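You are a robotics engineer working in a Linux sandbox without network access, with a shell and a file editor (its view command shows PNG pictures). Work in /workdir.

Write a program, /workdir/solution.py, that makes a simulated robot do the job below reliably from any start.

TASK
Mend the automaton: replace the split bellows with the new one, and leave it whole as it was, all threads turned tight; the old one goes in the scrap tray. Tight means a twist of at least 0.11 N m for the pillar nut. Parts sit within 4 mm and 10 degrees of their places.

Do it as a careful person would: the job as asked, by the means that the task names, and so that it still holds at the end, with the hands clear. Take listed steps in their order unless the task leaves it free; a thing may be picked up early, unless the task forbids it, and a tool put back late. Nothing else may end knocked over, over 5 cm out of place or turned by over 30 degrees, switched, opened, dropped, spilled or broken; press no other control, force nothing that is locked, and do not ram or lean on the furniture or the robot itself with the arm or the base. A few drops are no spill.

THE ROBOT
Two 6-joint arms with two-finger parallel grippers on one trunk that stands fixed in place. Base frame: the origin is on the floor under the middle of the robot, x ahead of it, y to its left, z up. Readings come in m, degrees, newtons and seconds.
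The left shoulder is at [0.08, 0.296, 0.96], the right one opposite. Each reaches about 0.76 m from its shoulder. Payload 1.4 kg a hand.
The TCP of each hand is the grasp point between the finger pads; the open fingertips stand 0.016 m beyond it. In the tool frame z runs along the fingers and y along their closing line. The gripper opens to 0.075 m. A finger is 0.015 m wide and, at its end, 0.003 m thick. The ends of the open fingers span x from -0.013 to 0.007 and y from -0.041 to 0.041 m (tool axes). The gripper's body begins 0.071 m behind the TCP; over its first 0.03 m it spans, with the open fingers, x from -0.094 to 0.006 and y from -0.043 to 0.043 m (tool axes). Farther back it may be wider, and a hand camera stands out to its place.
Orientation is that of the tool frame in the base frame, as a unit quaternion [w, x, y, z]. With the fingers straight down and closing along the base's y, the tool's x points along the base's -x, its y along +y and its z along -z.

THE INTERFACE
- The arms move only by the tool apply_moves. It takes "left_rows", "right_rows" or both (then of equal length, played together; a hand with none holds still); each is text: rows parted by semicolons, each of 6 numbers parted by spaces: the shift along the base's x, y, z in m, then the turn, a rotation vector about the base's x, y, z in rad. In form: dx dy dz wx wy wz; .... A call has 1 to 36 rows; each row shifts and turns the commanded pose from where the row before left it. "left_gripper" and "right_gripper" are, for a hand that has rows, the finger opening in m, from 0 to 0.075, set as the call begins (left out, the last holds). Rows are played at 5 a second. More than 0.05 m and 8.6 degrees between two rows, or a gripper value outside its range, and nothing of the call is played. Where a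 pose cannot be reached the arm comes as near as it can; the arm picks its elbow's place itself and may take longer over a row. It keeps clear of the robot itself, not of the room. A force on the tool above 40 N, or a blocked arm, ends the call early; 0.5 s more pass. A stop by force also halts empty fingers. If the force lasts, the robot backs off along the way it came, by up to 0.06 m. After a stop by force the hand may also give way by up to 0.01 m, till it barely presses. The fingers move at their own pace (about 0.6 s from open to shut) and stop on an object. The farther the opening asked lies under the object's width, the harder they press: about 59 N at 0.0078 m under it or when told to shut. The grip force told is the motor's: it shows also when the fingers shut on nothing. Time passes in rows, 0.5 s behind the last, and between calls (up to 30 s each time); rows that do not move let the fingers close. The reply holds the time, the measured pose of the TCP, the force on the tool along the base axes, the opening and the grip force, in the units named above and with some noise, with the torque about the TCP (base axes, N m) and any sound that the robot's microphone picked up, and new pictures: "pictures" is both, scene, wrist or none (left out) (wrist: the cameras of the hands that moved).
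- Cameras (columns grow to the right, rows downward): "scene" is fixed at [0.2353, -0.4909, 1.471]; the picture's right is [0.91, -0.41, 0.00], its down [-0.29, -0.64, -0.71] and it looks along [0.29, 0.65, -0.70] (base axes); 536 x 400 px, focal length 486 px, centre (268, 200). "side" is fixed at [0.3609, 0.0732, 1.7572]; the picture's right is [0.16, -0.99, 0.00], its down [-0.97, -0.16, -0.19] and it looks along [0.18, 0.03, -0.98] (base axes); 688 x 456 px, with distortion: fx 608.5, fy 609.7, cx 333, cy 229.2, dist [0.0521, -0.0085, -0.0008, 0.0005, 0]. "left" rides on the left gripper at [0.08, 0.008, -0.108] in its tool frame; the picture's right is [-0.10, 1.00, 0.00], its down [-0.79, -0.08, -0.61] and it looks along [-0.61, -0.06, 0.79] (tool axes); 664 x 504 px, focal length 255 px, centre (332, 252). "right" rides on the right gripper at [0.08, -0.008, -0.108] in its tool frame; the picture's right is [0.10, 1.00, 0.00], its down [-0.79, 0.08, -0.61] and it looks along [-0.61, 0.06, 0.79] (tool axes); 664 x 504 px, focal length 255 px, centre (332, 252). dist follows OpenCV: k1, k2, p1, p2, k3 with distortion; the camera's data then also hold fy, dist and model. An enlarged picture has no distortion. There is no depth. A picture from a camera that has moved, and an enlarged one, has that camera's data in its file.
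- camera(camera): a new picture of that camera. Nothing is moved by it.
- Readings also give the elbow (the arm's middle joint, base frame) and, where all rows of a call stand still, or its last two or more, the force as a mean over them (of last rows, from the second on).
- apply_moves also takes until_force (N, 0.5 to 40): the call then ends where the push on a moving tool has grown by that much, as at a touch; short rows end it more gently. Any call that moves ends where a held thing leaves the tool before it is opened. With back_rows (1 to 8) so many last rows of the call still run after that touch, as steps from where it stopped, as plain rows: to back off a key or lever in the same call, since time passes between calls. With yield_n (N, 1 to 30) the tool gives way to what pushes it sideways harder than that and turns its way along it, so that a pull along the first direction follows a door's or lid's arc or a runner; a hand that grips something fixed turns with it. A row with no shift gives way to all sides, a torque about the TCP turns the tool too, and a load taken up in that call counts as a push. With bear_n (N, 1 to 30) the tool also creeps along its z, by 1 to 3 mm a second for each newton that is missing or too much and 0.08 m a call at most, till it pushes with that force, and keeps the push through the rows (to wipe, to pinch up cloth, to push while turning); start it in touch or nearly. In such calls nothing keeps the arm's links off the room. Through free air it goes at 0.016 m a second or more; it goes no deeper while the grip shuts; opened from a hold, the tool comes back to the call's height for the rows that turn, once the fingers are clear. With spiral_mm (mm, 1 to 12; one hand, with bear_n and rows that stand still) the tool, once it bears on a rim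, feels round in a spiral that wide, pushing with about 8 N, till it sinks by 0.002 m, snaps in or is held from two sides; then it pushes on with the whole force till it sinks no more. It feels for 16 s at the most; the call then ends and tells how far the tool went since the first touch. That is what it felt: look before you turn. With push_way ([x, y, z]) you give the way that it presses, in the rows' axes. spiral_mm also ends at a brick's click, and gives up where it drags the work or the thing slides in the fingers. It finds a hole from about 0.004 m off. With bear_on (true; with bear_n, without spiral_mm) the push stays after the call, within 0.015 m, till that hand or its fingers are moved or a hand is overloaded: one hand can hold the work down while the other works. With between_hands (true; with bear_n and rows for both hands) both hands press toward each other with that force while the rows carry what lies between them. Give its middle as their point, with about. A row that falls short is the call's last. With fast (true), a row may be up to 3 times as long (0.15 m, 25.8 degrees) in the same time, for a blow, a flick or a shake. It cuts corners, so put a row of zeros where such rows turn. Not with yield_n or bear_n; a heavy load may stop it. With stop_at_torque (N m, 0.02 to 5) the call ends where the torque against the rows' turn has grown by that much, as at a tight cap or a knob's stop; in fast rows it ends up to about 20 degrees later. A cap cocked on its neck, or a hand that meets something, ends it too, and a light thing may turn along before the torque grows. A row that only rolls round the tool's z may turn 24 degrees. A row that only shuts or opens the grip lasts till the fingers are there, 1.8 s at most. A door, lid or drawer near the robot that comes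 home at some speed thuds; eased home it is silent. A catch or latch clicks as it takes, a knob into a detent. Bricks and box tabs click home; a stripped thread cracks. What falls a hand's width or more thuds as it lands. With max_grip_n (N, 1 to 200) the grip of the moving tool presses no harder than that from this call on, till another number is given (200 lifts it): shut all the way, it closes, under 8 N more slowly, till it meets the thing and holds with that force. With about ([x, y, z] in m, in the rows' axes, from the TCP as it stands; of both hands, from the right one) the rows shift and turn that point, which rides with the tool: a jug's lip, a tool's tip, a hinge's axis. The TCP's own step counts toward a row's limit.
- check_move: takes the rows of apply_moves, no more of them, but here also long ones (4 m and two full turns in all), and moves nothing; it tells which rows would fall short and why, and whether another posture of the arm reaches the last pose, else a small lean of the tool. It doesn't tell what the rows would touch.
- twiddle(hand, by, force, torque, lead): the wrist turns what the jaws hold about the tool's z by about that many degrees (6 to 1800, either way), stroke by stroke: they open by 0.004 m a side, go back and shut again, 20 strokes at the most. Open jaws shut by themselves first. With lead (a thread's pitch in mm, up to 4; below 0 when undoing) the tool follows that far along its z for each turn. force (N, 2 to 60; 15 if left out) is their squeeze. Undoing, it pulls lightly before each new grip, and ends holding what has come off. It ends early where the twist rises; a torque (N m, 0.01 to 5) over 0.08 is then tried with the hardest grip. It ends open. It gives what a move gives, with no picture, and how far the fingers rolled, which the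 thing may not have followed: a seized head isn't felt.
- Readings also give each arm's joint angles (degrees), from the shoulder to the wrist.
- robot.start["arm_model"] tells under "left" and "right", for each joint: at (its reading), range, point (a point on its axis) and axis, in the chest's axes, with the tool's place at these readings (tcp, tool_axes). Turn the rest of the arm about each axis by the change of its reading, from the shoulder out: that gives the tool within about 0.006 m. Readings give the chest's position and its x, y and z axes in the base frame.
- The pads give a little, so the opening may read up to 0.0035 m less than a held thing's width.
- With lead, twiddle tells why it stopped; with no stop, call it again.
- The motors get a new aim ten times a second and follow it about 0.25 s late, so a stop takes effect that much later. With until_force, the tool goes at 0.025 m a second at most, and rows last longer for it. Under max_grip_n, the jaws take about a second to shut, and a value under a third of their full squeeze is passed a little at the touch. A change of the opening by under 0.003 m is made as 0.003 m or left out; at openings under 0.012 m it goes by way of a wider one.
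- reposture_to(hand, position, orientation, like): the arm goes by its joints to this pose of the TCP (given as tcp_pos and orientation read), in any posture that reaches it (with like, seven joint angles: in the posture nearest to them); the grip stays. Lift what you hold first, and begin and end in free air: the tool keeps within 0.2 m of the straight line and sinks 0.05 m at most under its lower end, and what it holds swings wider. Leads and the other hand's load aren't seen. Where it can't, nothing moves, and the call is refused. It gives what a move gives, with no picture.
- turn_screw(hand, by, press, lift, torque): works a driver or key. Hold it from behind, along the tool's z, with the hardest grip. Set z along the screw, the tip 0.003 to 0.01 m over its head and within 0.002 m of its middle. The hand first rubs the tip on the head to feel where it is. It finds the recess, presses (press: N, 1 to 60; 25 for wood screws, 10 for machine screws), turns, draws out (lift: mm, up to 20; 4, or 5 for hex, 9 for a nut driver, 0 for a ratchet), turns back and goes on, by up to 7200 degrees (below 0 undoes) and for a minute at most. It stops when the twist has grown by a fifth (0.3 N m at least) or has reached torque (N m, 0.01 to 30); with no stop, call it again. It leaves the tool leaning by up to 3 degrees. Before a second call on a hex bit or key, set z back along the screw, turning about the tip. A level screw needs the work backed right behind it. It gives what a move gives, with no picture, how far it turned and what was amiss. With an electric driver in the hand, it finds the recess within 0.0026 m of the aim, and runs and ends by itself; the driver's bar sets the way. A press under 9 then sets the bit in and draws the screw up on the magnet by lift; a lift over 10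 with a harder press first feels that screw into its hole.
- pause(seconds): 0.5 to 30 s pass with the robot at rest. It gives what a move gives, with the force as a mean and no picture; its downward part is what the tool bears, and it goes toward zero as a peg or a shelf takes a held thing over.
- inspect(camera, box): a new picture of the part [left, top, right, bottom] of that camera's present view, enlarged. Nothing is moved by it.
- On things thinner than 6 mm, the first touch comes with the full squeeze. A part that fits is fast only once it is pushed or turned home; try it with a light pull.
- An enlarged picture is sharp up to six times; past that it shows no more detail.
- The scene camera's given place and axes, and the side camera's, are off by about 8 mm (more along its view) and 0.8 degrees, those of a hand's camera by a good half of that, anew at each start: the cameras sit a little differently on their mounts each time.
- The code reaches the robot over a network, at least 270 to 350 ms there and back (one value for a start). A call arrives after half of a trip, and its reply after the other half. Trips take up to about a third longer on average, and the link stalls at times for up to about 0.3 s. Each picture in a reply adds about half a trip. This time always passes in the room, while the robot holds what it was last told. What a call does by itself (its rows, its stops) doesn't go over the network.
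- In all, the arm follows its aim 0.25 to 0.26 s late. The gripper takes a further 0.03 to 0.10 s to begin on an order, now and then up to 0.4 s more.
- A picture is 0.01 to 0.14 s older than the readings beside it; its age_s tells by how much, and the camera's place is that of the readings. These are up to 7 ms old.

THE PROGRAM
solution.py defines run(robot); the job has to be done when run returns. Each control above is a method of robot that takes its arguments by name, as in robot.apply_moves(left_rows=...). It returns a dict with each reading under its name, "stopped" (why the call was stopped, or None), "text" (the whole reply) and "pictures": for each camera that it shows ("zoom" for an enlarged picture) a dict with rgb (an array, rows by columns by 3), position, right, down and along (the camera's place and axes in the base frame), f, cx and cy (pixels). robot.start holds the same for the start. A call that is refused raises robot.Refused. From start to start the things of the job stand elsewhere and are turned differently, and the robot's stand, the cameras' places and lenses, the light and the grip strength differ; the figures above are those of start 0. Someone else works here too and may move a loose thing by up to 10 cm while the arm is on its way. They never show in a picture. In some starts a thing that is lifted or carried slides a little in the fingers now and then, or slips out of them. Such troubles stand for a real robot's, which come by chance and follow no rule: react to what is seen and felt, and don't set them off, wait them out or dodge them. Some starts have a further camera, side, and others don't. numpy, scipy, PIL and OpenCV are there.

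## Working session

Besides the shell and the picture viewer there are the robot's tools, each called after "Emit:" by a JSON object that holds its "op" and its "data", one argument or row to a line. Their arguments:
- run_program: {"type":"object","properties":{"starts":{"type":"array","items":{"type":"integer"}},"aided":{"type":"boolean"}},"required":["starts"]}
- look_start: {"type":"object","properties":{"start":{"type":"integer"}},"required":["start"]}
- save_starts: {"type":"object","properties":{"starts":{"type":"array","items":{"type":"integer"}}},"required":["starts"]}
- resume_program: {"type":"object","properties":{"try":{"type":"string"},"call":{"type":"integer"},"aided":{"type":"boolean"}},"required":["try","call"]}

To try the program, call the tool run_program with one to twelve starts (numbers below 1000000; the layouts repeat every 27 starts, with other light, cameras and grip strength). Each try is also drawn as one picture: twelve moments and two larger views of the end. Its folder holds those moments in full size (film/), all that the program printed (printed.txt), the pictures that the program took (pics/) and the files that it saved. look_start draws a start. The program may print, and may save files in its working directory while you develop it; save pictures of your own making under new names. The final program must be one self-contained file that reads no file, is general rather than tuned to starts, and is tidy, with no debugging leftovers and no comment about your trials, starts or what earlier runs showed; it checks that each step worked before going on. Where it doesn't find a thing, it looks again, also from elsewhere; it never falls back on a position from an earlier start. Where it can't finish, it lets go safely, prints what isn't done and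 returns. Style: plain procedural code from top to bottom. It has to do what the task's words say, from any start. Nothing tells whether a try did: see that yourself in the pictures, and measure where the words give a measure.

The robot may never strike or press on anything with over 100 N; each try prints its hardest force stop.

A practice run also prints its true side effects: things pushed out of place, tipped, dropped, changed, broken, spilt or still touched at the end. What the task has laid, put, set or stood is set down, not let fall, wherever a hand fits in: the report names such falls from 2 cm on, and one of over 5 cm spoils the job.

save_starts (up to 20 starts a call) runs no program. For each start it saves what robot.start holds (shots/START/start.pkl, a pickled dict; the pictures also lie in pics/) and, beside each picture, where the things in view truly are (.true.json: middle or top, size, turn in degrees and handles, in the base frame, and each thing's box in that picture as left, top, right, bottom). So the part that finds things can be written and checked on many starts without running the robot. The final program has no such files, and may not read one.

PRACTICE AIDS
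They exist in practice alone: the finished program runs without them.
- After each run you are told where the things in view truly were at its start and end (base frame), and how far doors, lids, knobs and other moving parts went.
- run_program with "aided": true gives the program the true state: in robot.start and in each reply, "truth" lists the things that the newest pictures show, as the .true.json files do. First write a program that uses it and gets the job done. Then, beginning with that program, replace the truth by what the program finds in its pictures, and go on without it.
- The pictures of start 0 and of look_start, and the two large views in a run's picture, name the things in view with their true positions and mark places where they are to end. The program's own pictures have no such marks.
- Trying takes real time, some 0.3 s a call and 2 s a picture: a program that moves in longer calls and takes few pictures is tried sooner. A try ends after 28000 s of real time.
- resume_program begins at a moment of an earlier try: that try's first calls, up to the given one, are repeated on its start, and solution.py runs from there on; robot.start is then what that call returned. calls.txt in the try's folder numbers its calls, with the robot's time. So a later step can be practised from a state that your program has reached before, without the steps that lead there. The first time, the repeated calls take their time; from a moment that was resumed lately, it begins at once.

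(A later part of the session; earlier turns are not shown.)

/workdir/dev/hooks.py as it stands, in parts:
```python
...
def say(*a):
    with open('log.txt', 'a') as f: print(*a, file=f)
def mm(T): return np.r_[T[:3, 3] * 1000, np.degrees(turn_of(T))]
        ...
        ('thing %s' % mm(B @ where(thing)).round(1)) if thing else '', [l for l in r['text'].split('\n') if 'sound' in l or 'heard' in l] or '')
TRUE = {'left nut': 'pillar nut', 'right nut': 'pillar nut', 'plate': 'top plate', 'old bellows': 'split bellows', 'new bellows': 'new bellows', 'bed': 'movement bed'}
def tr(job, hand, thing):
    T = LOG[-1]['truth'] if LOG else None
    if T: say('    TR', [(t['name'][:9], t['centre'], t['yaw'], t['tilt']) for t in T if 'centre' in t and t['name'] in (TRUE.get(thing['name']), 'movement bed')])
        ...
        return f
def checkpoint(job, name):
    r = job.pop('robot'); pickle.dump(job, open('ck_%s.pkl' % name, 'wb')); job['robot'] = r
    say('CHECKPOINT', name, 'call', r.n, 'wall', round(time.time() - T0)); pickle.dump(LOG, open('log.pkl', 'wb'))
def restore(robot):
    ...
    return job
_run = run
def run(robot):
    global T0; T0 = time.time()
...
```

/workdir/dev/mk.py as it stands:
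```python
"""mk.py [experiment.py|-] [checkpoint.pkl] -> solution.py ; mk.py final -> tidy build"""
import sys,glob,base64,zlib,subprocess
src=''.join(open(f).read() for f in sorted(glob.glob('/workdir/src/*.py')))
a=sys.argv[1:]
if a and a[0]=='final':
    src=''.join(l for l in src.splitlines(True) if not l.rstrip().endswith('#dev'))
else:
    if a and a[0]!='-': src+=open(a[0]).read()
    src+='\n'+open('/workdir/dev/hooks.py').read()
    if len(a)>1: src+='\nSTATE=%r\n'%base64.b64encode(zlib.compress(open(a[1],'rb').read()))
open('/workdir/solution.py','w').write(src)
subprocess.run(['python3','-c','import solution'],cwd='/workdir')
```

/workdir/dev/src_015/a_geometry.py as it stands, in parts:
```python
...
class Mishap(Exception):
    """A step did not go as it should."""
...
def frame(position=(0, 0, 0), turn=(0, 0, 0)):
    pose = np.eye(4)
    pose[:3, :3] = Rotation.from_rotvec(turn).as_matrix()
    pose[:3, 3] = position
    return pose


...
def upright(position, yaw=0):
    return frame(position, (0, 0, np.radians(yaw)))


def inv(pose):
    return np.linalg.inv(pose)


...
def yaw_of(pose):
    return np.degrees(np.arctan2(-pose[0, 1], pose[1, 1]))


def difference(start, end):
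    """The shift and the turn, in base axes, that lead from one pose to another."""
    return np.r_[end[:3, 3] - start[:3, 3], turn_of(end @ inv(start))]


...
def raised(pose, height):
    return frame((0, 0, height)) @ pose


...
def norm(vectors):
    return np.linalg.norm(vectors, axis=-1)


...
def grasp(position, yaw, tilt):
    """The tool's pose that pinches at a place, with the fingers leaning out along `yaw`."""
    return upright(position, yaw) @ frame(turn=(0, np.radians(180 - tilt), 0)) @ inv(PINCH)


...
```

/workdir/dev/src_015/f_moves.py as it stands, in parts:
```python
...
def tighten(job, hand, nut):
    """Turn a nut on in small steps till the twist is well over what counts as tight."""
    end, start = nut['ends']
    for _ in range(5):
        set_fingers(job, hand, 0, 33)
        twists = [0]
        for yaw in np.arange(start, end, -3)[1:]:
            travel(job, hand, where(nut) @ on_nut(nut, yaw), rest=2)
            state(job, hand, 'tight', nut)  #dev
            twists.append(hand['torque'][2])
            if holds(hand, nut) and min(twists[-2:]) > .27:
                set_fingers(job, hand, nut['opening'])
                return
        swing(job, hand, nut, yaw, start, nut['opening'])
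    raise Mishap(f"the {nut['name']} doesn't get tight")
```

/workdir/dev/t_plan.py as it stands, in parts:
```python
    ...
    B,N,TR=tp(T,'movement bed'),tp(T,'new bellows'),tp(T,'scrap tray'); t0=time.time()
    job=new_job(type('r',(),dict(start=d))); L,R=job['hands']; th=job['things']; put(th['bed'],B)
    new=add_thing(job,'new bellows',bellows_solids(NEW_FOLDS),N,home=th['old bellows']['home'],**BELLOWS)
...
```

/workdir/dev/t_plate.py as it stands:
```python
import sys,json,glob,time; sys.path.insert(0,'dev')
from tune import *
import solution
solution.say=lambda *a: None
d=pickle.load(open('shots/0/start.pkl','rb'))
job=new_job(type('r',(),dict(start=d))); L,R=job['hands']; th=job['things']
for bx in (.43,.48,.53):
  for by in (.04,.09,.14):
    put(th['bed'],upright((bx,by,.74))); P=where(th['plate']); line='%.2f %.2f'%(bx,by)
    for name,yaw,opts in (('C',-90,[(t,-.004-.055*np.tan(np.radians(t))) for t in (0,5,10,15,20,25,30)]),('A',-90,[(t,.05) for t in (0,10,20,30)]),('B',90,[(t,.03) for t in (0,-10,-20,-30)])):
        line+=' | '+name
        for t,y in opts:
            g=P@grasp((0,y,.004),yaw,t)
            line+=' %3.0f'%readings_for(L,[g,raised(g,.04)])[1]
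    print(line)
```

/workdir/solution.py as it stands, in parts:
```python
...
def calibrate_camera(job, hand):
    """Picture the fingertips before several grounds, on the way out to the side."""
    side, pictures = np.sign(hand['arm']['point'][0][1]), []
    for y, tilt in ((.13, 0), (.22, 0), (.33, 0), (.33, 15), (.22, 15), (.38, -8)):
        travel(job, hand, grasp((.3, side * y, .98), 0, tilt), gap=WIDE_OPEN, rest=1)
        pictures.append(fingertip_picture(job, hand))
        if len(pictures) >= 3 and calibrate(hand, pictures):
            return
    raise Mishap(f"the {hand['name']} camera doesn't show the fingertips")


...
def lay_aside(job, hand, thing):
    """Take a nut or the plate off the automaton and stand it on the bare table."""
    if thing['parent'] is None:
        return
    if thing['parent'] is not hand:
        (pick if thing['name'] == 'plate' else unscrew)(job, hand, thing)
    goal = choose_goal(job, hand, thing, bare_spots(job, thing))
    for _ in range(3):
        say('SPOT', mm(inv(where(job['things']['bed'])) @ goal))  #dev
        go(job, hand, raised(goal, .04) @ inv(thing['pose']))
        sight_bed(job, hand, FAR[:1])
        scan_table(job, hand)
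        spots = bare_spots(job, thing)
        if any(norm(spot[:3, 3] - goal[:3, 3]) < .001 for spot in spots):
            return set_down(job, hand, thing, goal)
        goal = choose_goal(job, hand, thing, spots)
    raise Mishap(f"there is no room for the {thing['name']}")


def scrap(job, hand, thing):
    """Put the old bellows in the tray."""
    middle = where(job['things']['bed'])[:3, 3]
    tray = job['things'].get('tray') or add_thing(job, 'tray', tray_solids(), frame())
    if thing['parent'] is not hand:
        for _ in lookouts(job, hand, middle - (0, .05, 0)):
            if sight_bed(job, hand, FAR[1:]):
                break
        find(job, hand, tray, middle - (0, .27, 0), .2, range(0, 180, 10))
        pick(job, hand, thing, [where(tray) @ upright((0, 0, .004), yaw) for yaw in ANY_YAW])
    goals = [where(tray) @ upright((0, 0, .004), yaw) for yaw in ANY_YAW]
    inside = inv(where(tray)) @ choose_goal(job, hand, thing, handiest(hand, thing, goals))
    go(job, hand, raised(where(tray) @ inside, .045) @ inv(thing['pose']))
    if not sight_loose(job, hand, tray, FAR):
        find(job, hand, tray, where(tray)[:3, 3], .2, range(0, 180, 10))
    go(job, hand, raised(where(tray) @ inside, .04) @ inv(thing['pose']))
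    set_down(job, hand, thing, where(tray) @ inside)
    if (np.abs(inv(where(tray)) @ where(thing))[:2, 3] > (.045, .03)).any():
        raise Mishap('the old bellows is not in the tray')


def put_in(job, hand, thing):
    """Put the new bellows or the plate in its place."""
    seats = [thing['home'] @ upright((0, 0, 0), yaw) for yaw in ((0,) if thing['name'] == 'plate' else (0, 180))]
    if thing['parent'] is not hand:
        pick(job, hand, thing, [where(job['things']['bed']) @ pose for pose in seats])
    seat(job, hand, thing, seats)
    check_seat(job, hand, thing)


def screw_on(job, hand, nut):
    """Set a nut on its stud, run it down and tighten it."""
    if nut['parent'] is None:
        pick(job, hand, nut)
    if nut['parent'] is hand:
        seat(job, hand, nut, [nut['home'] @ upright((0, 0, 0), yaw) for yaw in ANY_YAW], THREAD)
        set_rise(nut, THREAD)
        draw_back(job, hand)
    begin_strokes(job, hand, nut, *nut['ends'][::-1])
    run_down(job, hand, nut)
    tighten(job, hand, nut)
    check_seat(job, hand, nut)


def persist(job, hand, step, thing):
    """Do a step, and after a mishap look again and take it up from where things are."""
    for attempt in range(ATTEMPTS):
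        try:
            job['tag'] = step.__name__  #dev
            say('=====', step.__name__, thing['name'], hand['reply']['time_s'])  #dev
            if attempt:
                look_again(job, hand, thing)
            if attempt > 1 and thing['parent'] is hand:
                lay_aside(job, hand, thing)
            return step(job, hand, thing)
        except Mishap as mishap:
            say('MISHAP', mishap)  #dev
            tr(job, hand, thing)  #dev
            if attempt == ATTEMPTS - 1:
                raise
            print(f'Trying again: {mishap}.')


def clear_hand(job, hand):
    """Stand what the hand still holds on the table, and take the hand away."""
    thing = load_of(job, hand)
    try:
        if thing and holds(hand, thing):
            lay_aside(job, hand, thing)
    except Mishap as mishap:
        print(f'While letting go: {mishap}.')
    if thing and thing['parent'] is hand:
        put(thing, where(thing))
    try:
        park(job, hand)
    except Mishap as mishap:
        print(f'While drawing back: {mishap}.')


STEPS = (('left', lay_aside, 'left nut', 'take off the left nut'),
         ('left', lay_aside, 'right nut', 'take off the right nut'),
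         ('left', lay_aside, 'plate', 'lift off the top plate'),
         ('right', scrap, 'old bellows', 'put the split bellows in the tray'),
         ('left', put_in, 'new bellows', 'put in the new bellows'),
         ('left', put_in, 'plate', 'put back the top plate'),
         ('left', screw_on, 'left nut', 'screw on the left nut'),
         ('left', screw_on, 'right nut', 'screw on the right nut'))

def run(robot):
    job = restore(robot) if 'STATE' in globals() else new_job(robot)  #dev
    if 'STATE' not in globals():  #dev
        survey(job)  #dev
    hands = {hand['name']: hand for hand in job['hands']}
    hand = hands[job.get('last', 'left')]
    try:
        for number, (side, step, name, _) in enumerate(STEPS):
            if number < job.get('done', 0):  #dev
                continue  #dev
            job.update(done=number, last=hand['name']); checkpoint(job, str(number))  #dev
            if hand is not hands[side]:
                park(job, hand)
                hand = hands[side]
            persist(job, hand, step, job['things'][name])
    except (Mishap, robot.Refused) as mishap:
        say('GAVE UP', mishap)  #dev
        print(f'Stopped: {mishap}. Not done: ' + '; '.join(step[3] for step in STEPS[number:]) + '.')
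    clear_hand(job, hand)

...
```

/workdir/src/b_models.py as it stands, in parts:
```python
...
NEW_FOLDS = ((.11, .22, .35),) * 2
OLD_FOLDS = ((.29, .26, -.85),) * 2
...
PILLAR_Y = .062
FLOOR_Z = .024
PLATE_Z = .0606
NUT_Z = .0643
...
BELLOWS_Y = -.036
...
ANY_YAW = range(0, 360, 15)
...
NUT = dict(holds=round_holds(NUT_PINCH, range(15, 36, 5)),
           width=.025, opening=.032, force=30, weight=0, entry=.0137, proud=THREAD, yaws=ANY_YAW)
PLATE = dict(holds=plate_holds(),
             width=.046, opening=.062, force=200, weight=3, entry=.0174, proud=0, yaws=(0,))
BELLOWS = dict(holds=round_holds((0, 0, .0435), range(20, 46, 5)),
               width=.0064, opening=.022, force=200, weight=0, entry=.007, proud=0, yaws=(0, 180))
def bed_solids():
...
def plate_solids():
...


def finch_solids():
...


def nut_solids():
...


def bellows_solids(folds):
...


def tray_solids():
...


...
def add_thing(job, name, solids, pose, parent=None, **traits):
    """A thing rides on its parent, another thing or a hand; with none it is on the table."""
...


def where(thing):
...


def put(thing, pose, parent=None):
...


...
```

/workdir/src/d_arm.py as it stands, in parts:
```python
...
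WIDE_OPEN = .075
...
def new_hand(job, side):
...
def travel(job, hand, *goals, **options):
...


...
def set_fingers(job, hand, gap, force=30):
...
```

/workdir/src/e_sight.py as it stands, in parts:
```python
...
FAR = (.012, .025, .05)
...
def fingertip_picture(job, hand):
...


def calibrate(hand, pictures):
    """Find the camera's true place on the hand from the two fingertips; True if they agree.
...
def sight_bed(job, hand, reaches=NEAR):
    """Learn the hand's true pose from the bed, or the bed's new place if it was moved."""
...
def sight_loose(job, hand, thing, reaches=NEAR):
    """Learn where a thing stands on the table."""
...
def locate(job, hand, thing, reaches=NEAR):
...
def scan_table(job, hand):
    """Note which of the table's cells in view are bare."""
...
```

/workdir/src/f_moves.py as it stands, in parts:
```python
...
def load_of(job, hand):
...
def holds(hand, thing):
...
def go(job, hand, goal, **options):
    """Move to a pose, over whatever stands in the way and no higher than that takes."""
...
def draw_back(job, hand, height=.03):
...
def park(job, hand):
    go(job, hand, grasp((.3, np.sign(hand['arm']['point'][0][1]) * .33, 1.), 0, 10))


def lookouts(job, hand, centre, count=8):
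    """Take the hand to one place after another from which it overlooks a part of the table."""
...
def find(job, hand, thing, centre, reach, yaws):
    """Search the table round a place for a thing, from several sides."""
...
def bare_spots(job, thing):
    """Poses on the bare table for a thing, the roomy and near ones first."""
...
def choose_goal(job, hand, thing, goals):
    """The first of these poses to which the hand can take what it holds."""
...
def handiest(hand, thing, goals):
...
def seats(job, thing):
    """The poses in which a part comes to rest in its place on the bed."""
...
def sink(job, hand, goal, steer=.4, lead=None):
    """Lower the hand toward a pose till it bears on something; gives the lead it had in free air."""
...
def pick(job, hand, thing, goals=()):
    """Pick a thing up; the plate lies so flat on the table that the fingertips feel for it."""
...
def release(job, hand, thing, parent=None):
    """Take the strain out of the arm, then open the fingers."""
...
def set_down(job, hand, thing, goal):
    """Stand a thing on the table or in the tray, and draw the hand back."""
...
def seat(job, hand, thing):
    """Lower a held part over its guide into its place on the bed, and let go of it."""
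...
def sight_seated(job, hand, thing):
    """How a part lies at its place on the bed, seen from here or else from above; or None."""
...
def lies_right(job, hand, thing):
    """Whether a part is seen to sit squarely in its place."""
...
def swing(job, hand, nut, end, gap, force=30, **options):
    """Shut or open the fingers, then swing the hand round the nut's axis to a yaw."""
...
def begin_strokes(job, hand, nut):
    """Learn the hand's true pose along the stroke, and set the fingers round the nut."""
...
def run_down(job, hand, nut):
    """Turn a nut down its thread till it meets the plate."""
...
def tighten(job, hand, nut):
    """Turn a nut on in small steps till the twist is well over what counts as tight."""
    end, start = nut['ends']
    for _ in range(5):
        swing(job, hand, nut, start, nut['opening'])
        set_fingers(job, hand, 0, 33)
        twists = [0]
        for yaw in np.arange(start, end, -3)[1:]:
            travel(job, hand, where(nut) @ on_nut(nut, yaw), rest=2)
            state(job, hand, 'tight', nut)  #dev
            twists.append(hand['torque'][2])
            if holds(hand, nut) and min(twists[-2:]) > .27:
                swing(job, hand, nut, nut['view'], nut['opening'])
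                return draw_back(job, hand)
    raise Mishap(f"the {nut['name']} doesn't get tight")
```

```bash
cd /workdir && python3 - <<'E'
def sub(f,a,b):
    s=open(f).read(); assert s.count(a)==1,(f,a,s.count(a)); open(f,'w').write(s.replace(a,b))
sub('src/f_moves.py',"""                swing(job, hand, nut, nut['view'], nut['opening'])
                return draw_back(job, hand)
""","""                set_fingers(job, hand, nut['opening'])
                swing(job, hand, nut, nut['view'], nut['opening'])
                return draw_back(job, hand)
""")
sub('src/f_moves.py',"""    go(job, hand, grasp((.3, np.sign(hand['arm']['point'][0][1]) * .33, 1.), 0, 10))
""","""    aside = grasp((.3, np.sign(hand['arm']['point'][0][1]) * .33, 1.), 0, 10)
    if norm(difference(hand['pose'], aside)[:3]) > .05:
        go(job, hand, aside)
""")
sub('dev/hooks.py',"""    say('CHECKPOINT', name,""","""    say('CHECKPOINT', name,""")
sub('dev/hooks.py',"""_run = run
""","""def juggle(job, hand, thing):
    while thing.get('juggled', 0) < JUGGLE:
        if thing['parent'] is None: pick(job, hand, thing)
        lay_aside(job, hand, thing); thing['juggled'] = thing.get('juggled', 0) + 1
JUGGLE = globals().get('JUGGLE', 0)
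if JUGGLE: STEPS = STEPS[:1] + (('left', juggle, 'left nut', 'j'),) + STEPS[1:4] + (('left', juggle, 'new bellows', 'j'),) + STEPS[4:5] + (('left', juggle, 'plate', 'j'),) + STEPS[5:]
ALL_STEPS = STEPS
if 'STATE' in globals():
    new_job = restore; survey = lambda job: None
    STEPS = STEPS[pickle.loads(zlib.decompress(base64.b64decode(STATE)))['done']:]
_run = run
""")
sub('dev/hooks.py',"""def checkpoint(job, name):
    r = job.pop""","""def checkpoint(job, number):
    job['done'] = number + len(ALL_STEPS) - len(STEPS); name = str(job['done'])
    r = job.pop""")
sub('dev/mk.py',"""    src+='\\n'+open('/workdir/dev/hooks.py').read()
    if len(a)>1: src+='\\nSTATE=%r\\n'%base64.b64encode(zlib.compress(open(a[1],'rb').read()))
""","""    if len(a)>1: src+='\\nSTATE=%r\\n'%base64.b64encode(zlib.compress(open(a[1],'rb').read()))
    src+='\\n'+open('/workdir/dev/hooks.py').read()
""")
E
cat > src/g_job.py <<'E'
# ---------------------------------------------------------------- the job

BENCH = np.array([.46, .05, .74])  # the part of the bench before the robot, where the search begins
ATTEMPTS = 6


def new_job(robot):
    job = dict(robot=robot, things={})
    job['hands'] = {side: new_hand(job, side) for side in ('left', 'right')}
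    bed = add_thing(job, 'bed', bed_solids(), frame(BENCH))
    for name, solids, kind, place in (
            ('plate', plate_solids(), PLATE, (0, 0, PLATE_Z)),
            ('old bellows', bellows_solids(OLD_FOLDS), BELLOWS, (0, BELLOWS_Y, FLOOR_Z)),
            ('left nut', nut_solids(), NUT, (0, PILLAR_Y, NUT_Z)),
            ('right nut', nut_solids(), NUT, (0, -PILLAR_Y, NUT_Z))):
        add_thing(job, name, solids, frame(place), bed, home=frame(place), **kind)
    add_thing(job, 'finch', finch_solids(), frame(), job['things']['plate'])
    return job


def calibrate_camera(job, hand):
    """Picture the fingertips before several grounds, on the way out to the side."""
    side, pictures = np.sign(hand['arm']['point'][0][1]), []
    for y, tilt in ((.13, 0), (.22, 0), (.33, 0), (.33, 15), (.22, 15), (.38, -8)):
        travel(job, hand, grasp((.3, side * y, .98), 0, tilt), gap=WIDE_OPEN, rest=1)
        pictures.append(fingertip_picture(job, hand))
        if len(pictures) >= 3 and calibrate(hand, pictures):
            return park(job, hand)
    raise Mishap(f"the {hand['name']} camera doesn't show the fingertips")


def survey(job):
    """Find the automaton, the bare parts of the table round it and the new bellows."""
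    left, bed = job['hands']['left'], job['things']['bed']
    calibrate_camera(job, job['hands']['right'])
    calibrate_camera(job, left)
    find(job, left, bed, BENCH, .2, range(-30, 31, 6))
    sight_bed(job, left, FAR[1:])
    middle = where(bed)[:3, 3]
    x, y = np.meshgrid(np.arange(.25, middle[0] + .15, .005), middle[1] + np.arange(-.25, .35, .005))
    job.update(cells=np.dstack([x, y, 0 * x + middle[2]]), bare=np.zeros(x.shape, bool))
    for _ in lookouts(job, left, middle + (0, .05, 0), 4):
        if sight_bed(job, left, FAR):
            scan_table(job, left)
    new = add_thing(job, 'new bellows', bellows_solids(NEW_FOLDS), frame(),
                    home=job['things']['old bellows']['home'], **BELLOWS)
    find(job, left, new, middle + (0, .05, 0), .3, range(0, 180, 15))


def look_again(job, hand, thing):
    """After a mishap: lift the hand clear and find out where the bed and the thing are."""
    bed = job['things']['bed']
    table = where(bed)[2, 3]
    below = upright(np.r_[where(thing)[:2, 3], table], yaw_of(where(thing)))
    if thing['parent'] is hand and not holds(hand, thing):
        put(thing, below)
    held = thing['parent'] is hand
    if not held:
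        set_fingers(job, hand, thing['opening'])
    draw_back(job, hand, np.clip(table + .15 - hand['pose'][2, 3], 0, .03 if held else .1))
    if not sight_bed(job, hand, FAR):
        find(job, hand, bed, where(bed)[:3, 3], .2, yaw_of(where(bed)) + np.arange(-30, 31, 6))
    if held or (thing['parent'] is None and sight_loose(job, hand, thing, FAR[:2])):
        return
    if thing['parent'] is bed or norm(below[:2, 3] - seats(job, thing)[0][:2, 3]) < .03:
        put(thing, where(thing) if thing['parent'] is bed else seats(job, thing)[0], bed)
        seen = sight_seated(job, hand, thing)
        if seen is not None:
            return put(thing, seen, bed)
    put(thing, below)
    find(job, hand, thing, below[:3, 3], .2, ANY_YAW)


def lay_aside(job, hand, thing):
    """Stand a part on the bare table, unless it is there already."""
    if thing['parent'] is None:
        return
    if thing['parent'] is not hand:
        (unscrew if thing['proud'] else pick)(job, hand, thing)
    goal = choose_goal(job, hand, thing, bare_spots(job, thing))
    for _ in range(4):
        say('SPOT', mm(inv(where(job['things']['bed'])) @ goal))  #dev
        go(job, hand, raised(goal, .04) @ inv(thing['pose']))
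        sight_bed(job, hand, FAR[:1])
        scan_table(job, hand)
        spots = bare_spots(job, thing)
        if any(norm(spot[:3, 3] - goal[:3, 3]) < .001 for spot in spots):
            set_down(job, hand, thing, goal)
            return locate(job, hand, thing)
        goal = choose_goal(job, hand, thing, spots)
    raise Mishap(f"there is no room for the {thing['name']}")


def scrap(job, hand, thing):
    """Put the old bellows in the tray."""
    middle = where(job['things']['bed'])[:3, 3]
    tray = job['things'].get('tray') or add_thing(job, 'tray', tray_solids(), frame())
    insides = [upright((0, 0, .004), yaw) for yaw in ANY_YAW]
    if thing['parent'] is not hand:
        any(sight_bed(job, hand, FAR[1:]) for _ in lookouts(job, hand, middle - (0, .05, 0)))
        find(job, hand, tray, middle - (0, .27, 0), .2, range(0, 180, 10))
        pick(job, hand, thing, [where(tray) @ pose for pose in insides])
    goals = handiest(hand, thing, [where(tray) @ pose for pose in insides])
    inside = inv(where(tray)) @ choose_goal(job, hand, thing, goals)
    go(job, hand, raised(where(tray) @ inside, .045) @ inv(thing['pose']))
    if not sight_loose(job, hand, tray, FAR):
        find(job, hand, tray, where(tray)[:3, 3], .2, range(0, 180, 10))
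    go(job, hand, raised(where(tray) @ inside, .04) @ inv(thing['pose']))
    set_down(job, hand, thing, where(tray) @ inside)
    sight_loose(job, hand, thing)
    if (np.abs(inv(where(tray)) @ where(thing))[:3, 3] > (.045, .03, .018)).any():
        raise Mishap('the old bellows is not in the tray')


def bring(job, hand, thing):
    """Take a part from the table to its place; one that is held or sits askew is gripped anew."""
    lay_aside(job, hand, thing)
    pick(job, hand, thing, seats(job, thing))
    seat(job, hand, thing)


def put_in(job, hand, thing):
    """Put the new bellows or the plate in its place."""
    if thing['parent'] is job['things']['bed'] and lies_right(job, hand, thing):
        return
    bring(job, hand, thing)
    if not lies_right(job, hand, thing):
        raise Mishap(f"the {thing['name']} doesn't sit right")


def screw_on(job, hand, nut):
    """Set a nut on its stud, run it down and tighten it."""
    if nut['parent'] is not job['things']['bed']:
        bring(job, hand, nut)
    begin_strokes(job, hand, nut)
    run_down(job, hand, nut)
    tighten(job, hand, nut)
    if not lies_right(job, hand, nut):
        raise Mishap(f"the {nut['name']} doesn't sit right")


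def persist(job, hand, step, thing):
    """Do a step, and after a mishap look again and take it up from where things are."""
    for attempt in range(ATTEMPTS):
        try:
            job['tag'] = step.__name__  #dev
            say('=====', step.__name__, thing['name'], hand['reply']['time_s'])  #dev
            for other in job['hands'].values():
                if other is not hand:
                    park(job, other)
            if attempt:
                look_again(job, hand, thing)
            return step(job, hand, thing)
        except Mishap as mishap:
            say('MISHAP', mishap)  #dev
            tr(job, hand, thing)  #dev
            if attempt == ATTEMPTS - 1:
                raise
            print(f'Trying again: {mishap}.')


def clear_hand(job, hand):
    """Stand what the hand still holds on the table, and take the hand away."""
    thing = load_of(job, hand)
    try:
        if thing and holds(hand, thing):
            lay_aside(job, hand, thing)
    except Mishap as mishap:
        print(f'While letting go: {mishap}.')
    try:
        if thing and thing['parent'] is hand:
            if holds(hand, thing):
                sink(job, hand, raised(hand['pose'], where(job['things']['bed'])[2, 3] - where(thing)[2, 3]))
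            release(job, hand, thing)
        if hand['gap'] < WIDE_OPEN - .002:
            set_fingers(job, hand, max(hand['gap'], thing['opening'] if thing else NUT['opening']))
        draw_back(job, hand)
        park(job, hand)
    except Mishap as mishap:
        print(f'While drawing back: {mishap}.')


STEPS = (('left', lay_aside, 'left nut', 'take off the left nut'),
         ('left', lay_aside, 'right nut', 'take off the right nut'),
         ('left', lay_aside, 'plate', 'lift off the top plate'),
         ('right', scrap, 'old bellows', 'put the split bellows in the tray'),
         ('left', put_in, 'new bellows', 'put in the new bellows'),
         ('left', put_in, 'plate', 'put back the top plate'),
         ('left', screw_on, 'left nut', 'screw on the left nut'),
         ('left', screw_on, 'right nut', 'screw on the right nut'))


def run(robot):
    job, done = new_job(robot), 0
    try:
        survey(job)
        for side, step, name, _ in STEPS:
            checkpoint(job, done)  #dev
            persist(job, job['hands'][side], step, job['things'][name])
            done += 1
        print('The bellows is changed and both nuts are tight.')
    except (Mishap, robot.Refused) as mishap:
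        say('GAVE UP', mishap)  #dev
        print(f'Stopped: {mishap}. Not done: ' + '; '.join(step[3] for step in STEPS[done:]) + '.')
    for hand in job['hands'].values():
        clear_hand(job, hand)
E
sed -i "s/L,R=job\['hands'\]/L,R=job['hands'].values()/" dev/t_plan.py dev/t_plate.py
echo 'JUGGLE = 3' > dev/e9.py; python3 dev/mk.py dev/e9.py; (python3 dev/t_plan.py 0 > /tmp/p0 2>&1 &  python3 dev/t_plan.py 1 > /tmp/p1 2>&1; wait); sort -n /tmp/p0 /tmp/p1 | sed 's/  */ /g'
```

```text
 0 bed [0.53 0.14] new [0.64 0.17] l 15 [-52. 58.] r 15 [-75. 35.] plate -90/10 old 30/35 new 9/30 4s
 1 bed [0.43 0.04] new [ 0.57 -0.01] l 15 [-58. 52.] r 15 [-91. 19.] plate -90/ 0 old 45/20 new -12/30 2s
 2 bed [0.43 0.04] new [0.49 0.22] l 15 [-58. 52.] r 15 [-91. 19.] plate -90/ 0 old 45/20 new 18/20 2s
 3 bed [0.43 0.14] new [0.57 0.3 ] l 15 [-55. 55.] r 15 [-81. 29.] plate -90/ 0 old 45/20 new -25/20 2s
 4 bed [0.53 0.14] new [0.6 0.29] l 15 [-52. 58.] r 15 [-75. 35.] plate -90/10 old 30/35 new -24/20 4s
 5 bed [0.48 0.09] new [0.36 0.26] l 15 [-49. 61.] r 15 [-83. 27.] plate -90/ 0 old 45/20 new -14/20 2s
 6 bed [0.43 0.09] new [0.47 0.29] l 15 [-52. 58.] r 15 [-86. 24.] plate -90/ 0 old 45/20 new -4/20 2s
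 7 bed [0.53 0.09] new [0.59 0.31] l 15 [-57. 53.] r 25 [-90. 20.] plate 90/20 old 30/30 new -7/20 3s
 8 bed [0.43 0.09] new [0.5 0.23] l 15 [-52. 58.] r 15 [-86. 24.] plate -90/ 0 old 45/20 new 25/20 2s
 9 bed [0.53 0.04] new [0.57 0.28] l 15 [-53. 57.] r 25 [-64. -4.] plate 90/20 old 30/25 new -25/25 4s
10 bed [0.43 0.09] new [0.55 0.2 ] l 15 [-52. 58.] r 15 [-86. 24.] plate -90/ 0 old 45/20 new -44/20 2s
11 bed [0.53 0.09] new [0.55 0.28] l 15 [-57. 53.] r 25 [-90. 20.] plate 90/20 old 30/30 new -42/20 3s
12 bed [0.53 0.09] new [0.67 0.17] l 15 [-57. 53.] r 25 [-80. 30.] plate 90/20 old 30/30 new -28/35 4s
13 bed [0.43 0.09] new [0.53 0.23] l 15 [-52. 58.] r 15 [-86. 24.] plate -90/ 0 old 45/20 new -25/20 2s
14 bed [0.53 0.09] new [0.42 0.15] l 15 [-57. 53.] r 25 [-80. 30.] plate 90/20 old 30/30 new 22/20 3s
15 bed [0.43 0.04] new [0.49 0.24] l 15 [-58. 52.] r 15 [-91. 19.] plate -90/ 0 old 45/20 new 38/20 2s
16 bed [0.48 0.04] new [0.55 0.18] l 15 [-55. 55.] r 20 [-87. 23.] plate -90/10 old 30/20 new 27/20 2s
17 bed [0.48 0.09] new [0.62 0.12] l 15 [-49. 61.] r 15 [-83. 27.] plate -90/ 0 old 45/20 new 13/30 2s
18 bed [0.48 0.04] new [0.5 0.17] l 15 [-55. 55.] r 20 [-87. 23.] plate -90/10 old 30/20 new 9/20 2s
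19 bed [0.48 0.04] new [0.5 0.22] l 15 [-55. 55.] r 20 [-87. 23.] plate -90/10 old 30/20 new 38/20 3s
```

```bash
cd /workdir && python3 - <<'E'
def sub(f,a,b):
    s=open(f).read(); assert s.count(a)==1,(f,a,s.count(a)); open(f,'w').write(s.replace(a,b))
sub('src/g_job.py',"""        if hand['gap'] < WIDE_OPEN - .002:
            set_fingers(job, hand, max(hand['gap'], thing['opening'] if thing else NUT['opening']))
        draw_back(job, hand)
        park(job, hand)
""","""        if hand['gap'] < NUT['width'] + .004:
            set_fingers(job, hand, NUT['opening'])
        park(job, hand)
""")
E
python3 dev/mk.py dev/e9.py && python3 -m pyflakes solution.py 2>/dev/null | head; grep -c "" solution.py
```

```text
1567
```

Emit:
{"op": "run_program", "data": {
  "starts": [0,2,5,7,9,12,14,16],
  "aided": true
}}

```text
start 0: the program ran to its end; ended at 1020 s after 568 calls; force stops 0; side effects: none; picture: runs/017_start0/film.png
truly, at the start (base frame, m): great wheel middle [0.538, 0.17, 0.772], turned -90.0 degrees; song pinion middle [0.519, 0.138, 0.774], turned -90.0 degrees; new bellows middle [0.635, 0.173, 0.765], turned 129.0 degrees; top plate middle [0.53, 0.14, 0.809], turned -90.0 degrees; pillar nut middle [0.53, 0.202, 0.811], turned -90.0 degrees; pillar nut middle [0.53, 0.078, 0.811], turned -90.0 degrees; clockwork finch middle [0.531, 0.152, 0.837], turned -90.0 degrees; split bellows middle [0.53, 0.104, 0.789], turned -90.0 degrees; scrap top [0.476, -0.131, 0.744], turned -54.0 degrees; scrap tray middle [0.476, -0.131, 0.751], turned -54.0 degrees; movement bed middle [0.53, 0.14, 0.779], turned -90.0 degrees; finch rest middle [0.554, 0.423, 0.749], turned -87.0 degrees
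truly, at the end (base frame, m): great wheel middle [0.54, 0.169, 0.772], turned -89.0 degrees; song pinion middle [0.521, 0.138, 0.774], turned -89.0 degrees; new bellows middle [0.635, 0.173, 0.765], turned 129.0 degrees; top plate middle [0.447, 0.146, 0.749], turned -92.0 degrees; pillar nut middle [0.54, 0.289, 0.747], turned -159.0 degrees; pillar nut middle [0.496, -0.016, 0.747], turned -157.0 degrees; clockwork finch middle [0.367, 0.237, 0.75], turned 39.0 degrees; split bellows middle [0.533, 0.104, 0.789], turned -89.0 degrees; scrap top [0.476, -0.131, 0.744], turned -54.0 degrees; scrap tray middle [0.476, -0.131, 0.751], turned -54.0 degrees; finch rest middle [0.554, 0.423, 0.749], turned -87.0 degrees; movement bed middle [0.532, 0.139, 0.779], turned -89.0 degrees
Trying again: the plate has slipped out of the fingers.
Trying again: the plate can't be found.
Trying again: the plate can't be found.
Trying again: the plate can't be found.
Trying again: the plate can't be found.
Stopped: the plate can't be found. Not done: lift off the top plate; put the split bellows in the tray; j; put in the new bellows; j; put back the top plate; screw on the left nut; screw on the right nut.

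start 2: the program ran to its end; ended at 1811 s after 1086 calls; force stops 0; side effects: none; picture: runs/017_start2/film.png
truly, at the start (base frame, m): great wheel middle [0.438, 0.07, 0.772], turned -90.0 degrees; song pinion middle [0.419, 0.039, 0.774], turned -90.0 degrees; new bellows middle [0.495, 0.216, 0.765], turned 3.0 degrees; top plate middle [0.43, 0.04, 0.809], turned -90.0 degrees; pillar nut middle [0.43, 0.102, 0.811], turned -90.0 degrees; pillar nut middle [0.43, -0.022, 0.811], turned -90.0 degrees; clockwork finch middle [0.431, 0.052, 0.837], turned -90.0 degrees; split bellows middle [0.43, 0.004, 0.789], turned -90.0 degrees; scrap top [0.422, -0.25, 0.744], turned -74.0 degrees; finch rest middle [0.412, 0.282, 0.749], turned -106.0 degrees; movement bed middle [0.43, 0.04, 0.779], turned -90.0 degrees; scrap tray middle [0.422, -0.25, 0.751], turned -74.0 degrees; automaton leaflet middle [0.663, -0.004, 0.873], turned -95.0 degrees
truly, at the end (base frame, m): great wheel middle [0.437, 0.07, 0.772], turned -90.0 degrees; song pinion middle [0.419, 0.038, 0.774], turned -89.0 degrees; new bellows middle [0.43, 0.004, 0.789], turned -90.0 degrees; top plate middle [0.43, 0.04, 0.809], turned -89.0 degrees; pillar nut middle [0.429, 0.102, 0.811], turned 139.0 degrees; pillar nut middle [0.43, -0.022, 0.811], turned 176.0 degrees; clockwork finch middle [0.431, 0.052, 0.837], turned -90.0 degrees; split bellows middle [0.426, -0.249, 0.769], turned -119.0 degrees; scrap top [0.422, -0.25, 0.744], turned -74.0 degrees; scrap tray middle [0.422, -0.25, 0.751], turned -74.0 degrees; finch rest middle [0.412, 0.282, 0.749], turned -106.0 degrees; movement bed middle [0.43, 0.04, 0.779], turned -89.0 degrees
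The bellows is changed and both nuts are tight.

start 5: the program ran to its end; ended at 972 s after 508 calls; force stops 0; side effects: none; picture: runs/017_start5/film.png
truly, at the start (base frame, m): great wheel middle [0.488, 0.12, 0.772], turned -90.0 degrees; song pinion middle [0.469, 0.088, 0.774], turned -90.0 degrees; new bellows middle [0.361, 0.256, 0.765], turned 106.0 degrees; top plate middle [0.48, 0.09, 0.809], turned -90.0 degrees; pillar nut middle [0.48, 0.152, 0.811], turned -90.0 degrees; pillar nut middle [0.48, 0.028, 0.811], turned -90.0 degrees; clockwork finch middle [0.481, 0.102, 0.837], turned -90.0 degrees; split bellows middle [0.48, 0.054, 0.789], turned -90.0 degrees; scrap top [0.492, -0.16, 0.744], turned -101.0 degrees; finch rest middle [0.504, 0.279, 0.749], turned -125.0 degrees; scrap tray middle [0.492, -0.16, 0.751], turned -101.0 degrees; movement bed middle [0.48, 0.09, 0.779], turned -90.0 degrees
truly, at the end (base frame, m): great wheel middle [0.488, 0.12, 0.772], turned -90.0 degrees; song pinion middle [0.469, 0.088, 0.774], turned -90.0 degrees; new bellows middle [0.361, 0.256, 0.765], turned 106.0 degrees; top plate middle [0.35, 0.039, 0.749], turned -90.0 degrees; pillar nut middle [0.372, 0.159, 0.747], turned 176.0 degrees; pillar nut middle [0.452, -0.06, 0.747], turned -178.0 degrees; clockwork finch middle [0.351, 0.051, 0.777], turned -90.0 degrees; split bellows middle [0.495, -0.16, 0.769], turned -116.0 degrees; scrap top [0.492, -0.16, 0.744], turned -101.0 degrees; finch rest middle [0.504, 0.279, 0.749], turned -125.0 degrees; scrap tray middle [0.492, -0.16, 0.751], turned -101.0 degrees; movement bed middle [0.48, 0.09, 0.779], turned -90.0 degrees
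Trying again: the new bellows is not where it was.
Trying again: the new bellows can't be found.
Trying again: the new bellows can't be found.
Trying again: the new bellows can't be found.
Trying again: the new bellows can't be found.
Stopped: the new bellows can't be found. Not done: j; put in the new bellows; j; put back the top plate; screw on the left nut; screw on the right nut.

start 7: the program ran to its end; ended at 1958 s after 1125 calls; force stops 0; side effects: none; picture: runs/017_start7/film.png
truly, at the start (base frame, m): great wheel middle [0.538, 0.12, 0.772], turned -90.0 degrees; song pinion middle [0.519, 0.088, 0.774], turned -90.0 degrees; new bellows middle [0.592, 0.312, 0.765], turned -82.0 degrees; top plate middle [0.53, 0.09, 0.809], turned -90.0 degrees; pillar nut middle [0.53, 0.152, 0.811], turned -90.0 degrees; pillar nut middle [0.53, 0.028, 0.811], turned -90.0 degrees; clockwork finch middle [0.531, 0.102, 0.837], turned -90.0 degrees; split bellows middle [0.53, 0.054, 0.789], turned -90.0 degrees; scrap top [0.44, -0.134, 0.744], turned -113.0 degrees; scrap tray middle [0.44, -0.134, 0.751], turned -113.0 degrees; movement bed middle [0.53, 0.09, 0.779], turned -90.0 degrees; finch rest middle [0.511, 0.305, 0.749], turned -105.0 degrees
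truly, at the end (base frame, m): great wheel middle [0.538, 0.12, 0.772], turned -90.0 degrees; song pinion middle [0.519, 0.088, 0.774], turned -90.0 degrees; new bellows middle [0.529, 0.054, 0.789], turned -91.0 degrees; top plate middle [0.53, 0.089, 0.809], turned -90.0 degrees; pillar nut middle [0.53, 0.152, 0.811], turned 70.0 degrees; pillar nut middle [0.53, 0.028, 0.811], turned 38.0 degrees; clockwork finch middle [0.531, 0.102, 0.837], turned -90.0 degrees; split bellows middle [0.444, -0.131, 0.769], turned -97.0 degrees; scrap top [0.44, -0.134, 0.744], turned -113.0 degrees; finch rest middle [0.511, 0.305, 0.749], turned -105.0 degrees; scrap tray middle [0.44, -0.134, 0.751], turned -113.0 degrees; movement bed middle [0.53, 0.09, 0.779], turned -90.0 degrees
Trying again: the left nut has slipped out of the fingers.
Trying again: the right nut has slipped out of the fingers.
The bellows is changed and both nuts are tight.

start 9: the program ran to its end; ended at 1962 s after 1124 calls; force stops 0; side effects: none; picture: runs/017_start9/film.png
truly, at the start (base frame, m): great wheel middle [0.538, 0.07, 0.772], turned -90.0 degrees; song pinion middle [0.519, 0.038, 0.774], turned -90.0 degrees; new bellows middle [0.573, 0.282, 0.765], turned -100.0 degrees; top plate middle [0.53, 0.04, 0.809], turned -90.0 degrees; pillar nut middle [0.53, 0.102, 0.811], turned -90.0 degrees; pillar nut middle [0.53, -0.022, 0.811], turned -90.0 degrees; clockwork finch middle [0.531, 0.052, 0.837], turned -90.0 degrees; split bellows middle [0.53, 0.004, 0.789], turned -90.0 degrees; scrap top [0.431, -0.142, 0.744], turned -78.0 degrees; finch rest middle [0.422, 0.129, 0.749], turned -96.0 degrees; scrap tray middle [0.431, -0.142, 0.751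], turned -78.0 degrees; movement bed middle [0.53, 0.04, 0.779], turned -90.0 degrees
truly, at the end (base frame, m): great wheel middle [0.539, 0.07, 0.772], turned -90.0 degrees; song pinion middle [0.52, 0.039, 0.774], turned -90.0 degrees; new bellows middle [0.531, 0.004, 0.789], turned -91.0 degrees; top plate middle [0.531, 0.04, 0.809], turned -90.0 degrees; pillar nut middle [0.531, 0.102, 0.811], turned 125.0 degrees; pillar nut middle [0.531, -0.022, 0.811], turned -175.0 degrees; clockwork finch middle [0.533, 0.052, 0.837], turned -90.0 degrees; split bellows middle [0.433, -0.139, 0.769], turned -93.0 degrees; scrap top [0.431, -0.142, 0.744], turned -78.0 degrees; scrap tray middle [0.431, -0.142, 0.751], turned -78.0 degrees; finch rest middle [0.422, 0.129, 0.749], turned -96.0 degrees; movement bed middle [0.531, 0.04, 0.779], turned -90.0 degrees
The bellows is changed and both nuts are tight.

start 12: the program ran to its end; ended at 1906 s after 1106 calls; force stops 0; side effects: none; picture: runs/017_start12/film.png
truly, at the start (base frame, m): great wheel middle [0.538, 0.12, 0.772], turned -90.0 degrees; song pinion middle [0.519, 0.088, 0.774], turned -90.0 degrees; new bellows middle [0.668, 0.172, 0.765], turned -118.0 degrees; top plate middle [0.53, 0.09, 0.809], turned -90.0 degrees; pillar nut middle [0.53, 0.152, 0.811], turned -90.0 degrees; pillar nut middle [0.53, 0.028, 0.811], turned -90.0 degrees; clockwork finch middle [0.531, 0.102, 0.837], turned -90.0 degrees; split bellows middle [0.53, 0.054, 0.789], turned -90.0 degrees; scrap top [0.576, -0.166, 0.744], turned -64.0 degrees; movement bed middle [0.53, 0.09, 0.779], turned -90.0 degrees; finch rest middle [0.558, 0.326, 0.749], turned -74.0 degrees;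 scrap tray middle [0.576, -0.166, 0.751], turned -64.0 degrees
truly, at the end (base frame, m): great wheel middle [0.536, 0.119, 0.772], turned -90.0 degrees; song pinion middle [0.517, 0.087, 0.774], turned -90.0 degrees; new bellows middle [0.528, 0.053, 0.789], turned -90.0 degrees; top plate middle [0.528, 0.089, 0.809], turned -90.0 degrees; pillar nut middle [0.528, 0.151, 0.811], turned -48.0 degrees; pillar nut middle [0.529, 0.027, 0.811], turned 37.0 degrees; clockwork finch middle [0.529, 0.101, 0.837], turned -90.0 degrees; split bellows middle [0.581, -0.165, 0.769], turned -109.0 degrees; scrap top [0.576, -0.166, 0.744], turned -64.0 degrees; finch rest middle [0.558, 0.326, 0.749], turned -74.0 degrees; scrap tray middle [0.576, -0.166, 0.751], turned -64.0 degrees; movement bed middle [0.528, 0.089, 0.779], turned -90.0 degrees
The bellows is changed and both nuts are tight.

start 14: the program ran to its end; ended at 1873 s after 1073 calls; force stops 0; side effects: none; picture: runs/017_start14/film.png
truly, at the start (base frame, m): great wheel middle [0.538, 0.12, 0.772], turned -90.0 degrees; song pinion middle [0.519, 0.088, 0.774], turned -90.0 degrees; new bellows middle [0.425, 0.155, 0.765], turned -8.0 degrees; top plate middle [0.53, 0.09, 0.809], turned -90.0 degrees; pillar nut middle [0.53, 0.152, 0.811], turned -90.0 degrees; pillar nut middle [0.53, 0.028, 0.811], turned -90.0 degrees; clockwork finch middle [0.531, 0.102, 0.837], turned -90.0 degrees; split bellows middle [0.53, 0.054, 0.789], turned -90.0 degrees; scrap top [0.537, -0.128, 0.744], turned -88.0 degrees; finch rest middle [0.502, 0.367, 0.749], turned -72.0 degrees; movement bed middle [0.53, 0.09, 0.779], turned -90.0 degrees; scrap tray middle [0.537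, -0.128, 0.751], turned -88.0 degrees
truly, at the end (base frame, m): great wheel middle [0.538, 0.119, 0.772], turned -89.0 degrees; song pinion middle [0.519, 0.087, 0.774], turned -89.0 degrees; new bellows middle [0.53, 0.053, 0.789], turned -88.0 degrees; top plate middle [0.53, 0.088, 0.809], turned -89.0 degrees; pillar nut middle [0.529, 0.151, 0.811], turned 143.0 degrees; pillar nut middle [0.531, 0.027, 0.811], turned 161.0 degrees; clockwork finch middle [0.531, 0.1, 0.837], turned -89.0 degrees; split bellows middle [0.541, -0.127, 0.769], turned -103.0 degrees; scrap top [0.537, -0.128, 0.744], turned -88.0 degrees; finch rest middle [0.502, 0.367, 0.749], turned -72.0 degrees; scrap tray middle [0.537, -0.128, 0.751], turned -88.0 degrees; movement bed middle [0.53, 0.089, 0.779], turned -89.0 degrees
The bellows is changed and both nuts are tight.

start 16: the program ran to its end; ended at 963 s after 507 calls; force stops 0; side effects: none; picture: runs/017_start16/film.png
truly, at the start (base frame, m): great wheel middle [0.488, 0.07, 0.772], turned -90.0 degrees; song pinion middle [0.469, 0.038, 0.774], turned -90.0 degrees; new bellows middle [0.554, 0.184, 0.765], turned 12.0 degrees; top plate middle [0.48, 0.04, 0.809], turned -90.0 degrees; pillar nut middle [0.48, 0.102, 0.811], turned -90.0 degrees; pillar nut middle [0.48, -0.022, 0.811], turned -90.0 degrees; clockwork finch middle [0.481, 0.052, 0.837], turned -90.0 degrees; split bellows middle [0.48, 0.004, 0.789], turned -90.0 degrees; scrap top [0.374, -0.266, 0.744], turned -129.0 degrees; scrap tray middle [0.374, -0.266, 0.751], turned -129.0 degrees; movement bed middle [0.48, 0.04, 0.779], turned -90.0 degrees; finch rest middle [0.472, 0.285, 0.749], turned -117.0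 degrees
truly, at the end (base frame, m): great wheel middle [0.486, 0.069, 0.772], turned -90.0 degrees; song pinion middle [0.468, 0.038, 0.774], turned -90.0 degrees; new bellows middle [0.554, 0.184, 0.765], turned 12.0 degrees; top plate middle [0.479, 0.04, 0.809], turned -90.0 degrees; pillar nut middle [0.391, 0.167, 0.747], turned 172.0 degrees; pillar nut middle [0.359, -0.051, 0.747], turned -115.0 degrees; clockwork finch middle [0.48, 0.052, 0.837], turned -90.0 degrees; split bellows middle [0.478, 0.004, 0.789], turned -90.0 degrees; scrap top [0.374, -0.266, 0.744], turned -129.0 degrees; scrap tray middle [0.374, -0.266, 0.751], turned -129.0 degrees; finch rest middle [0.472, 0.285, 0.749], turned -117.0 degrees; movement bed middle [0.478, 0.04, 0.779], turned -90.0 degrees
Trying again: the right nut has slipped out of the fingers.
Trying again: the right nut can't be found.
Trying again: the right nut can't be found.
Trying again: the right nut can't be found.
Trying again: the right nut can't be found.
Stopped: the right nut can't be found. Not done: take off the right nut; lift off the top plate; put the split bellows in the tray; j; put in the new bellows; j; put back the top plate; screw on the left nut; screw on the right nut.
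```

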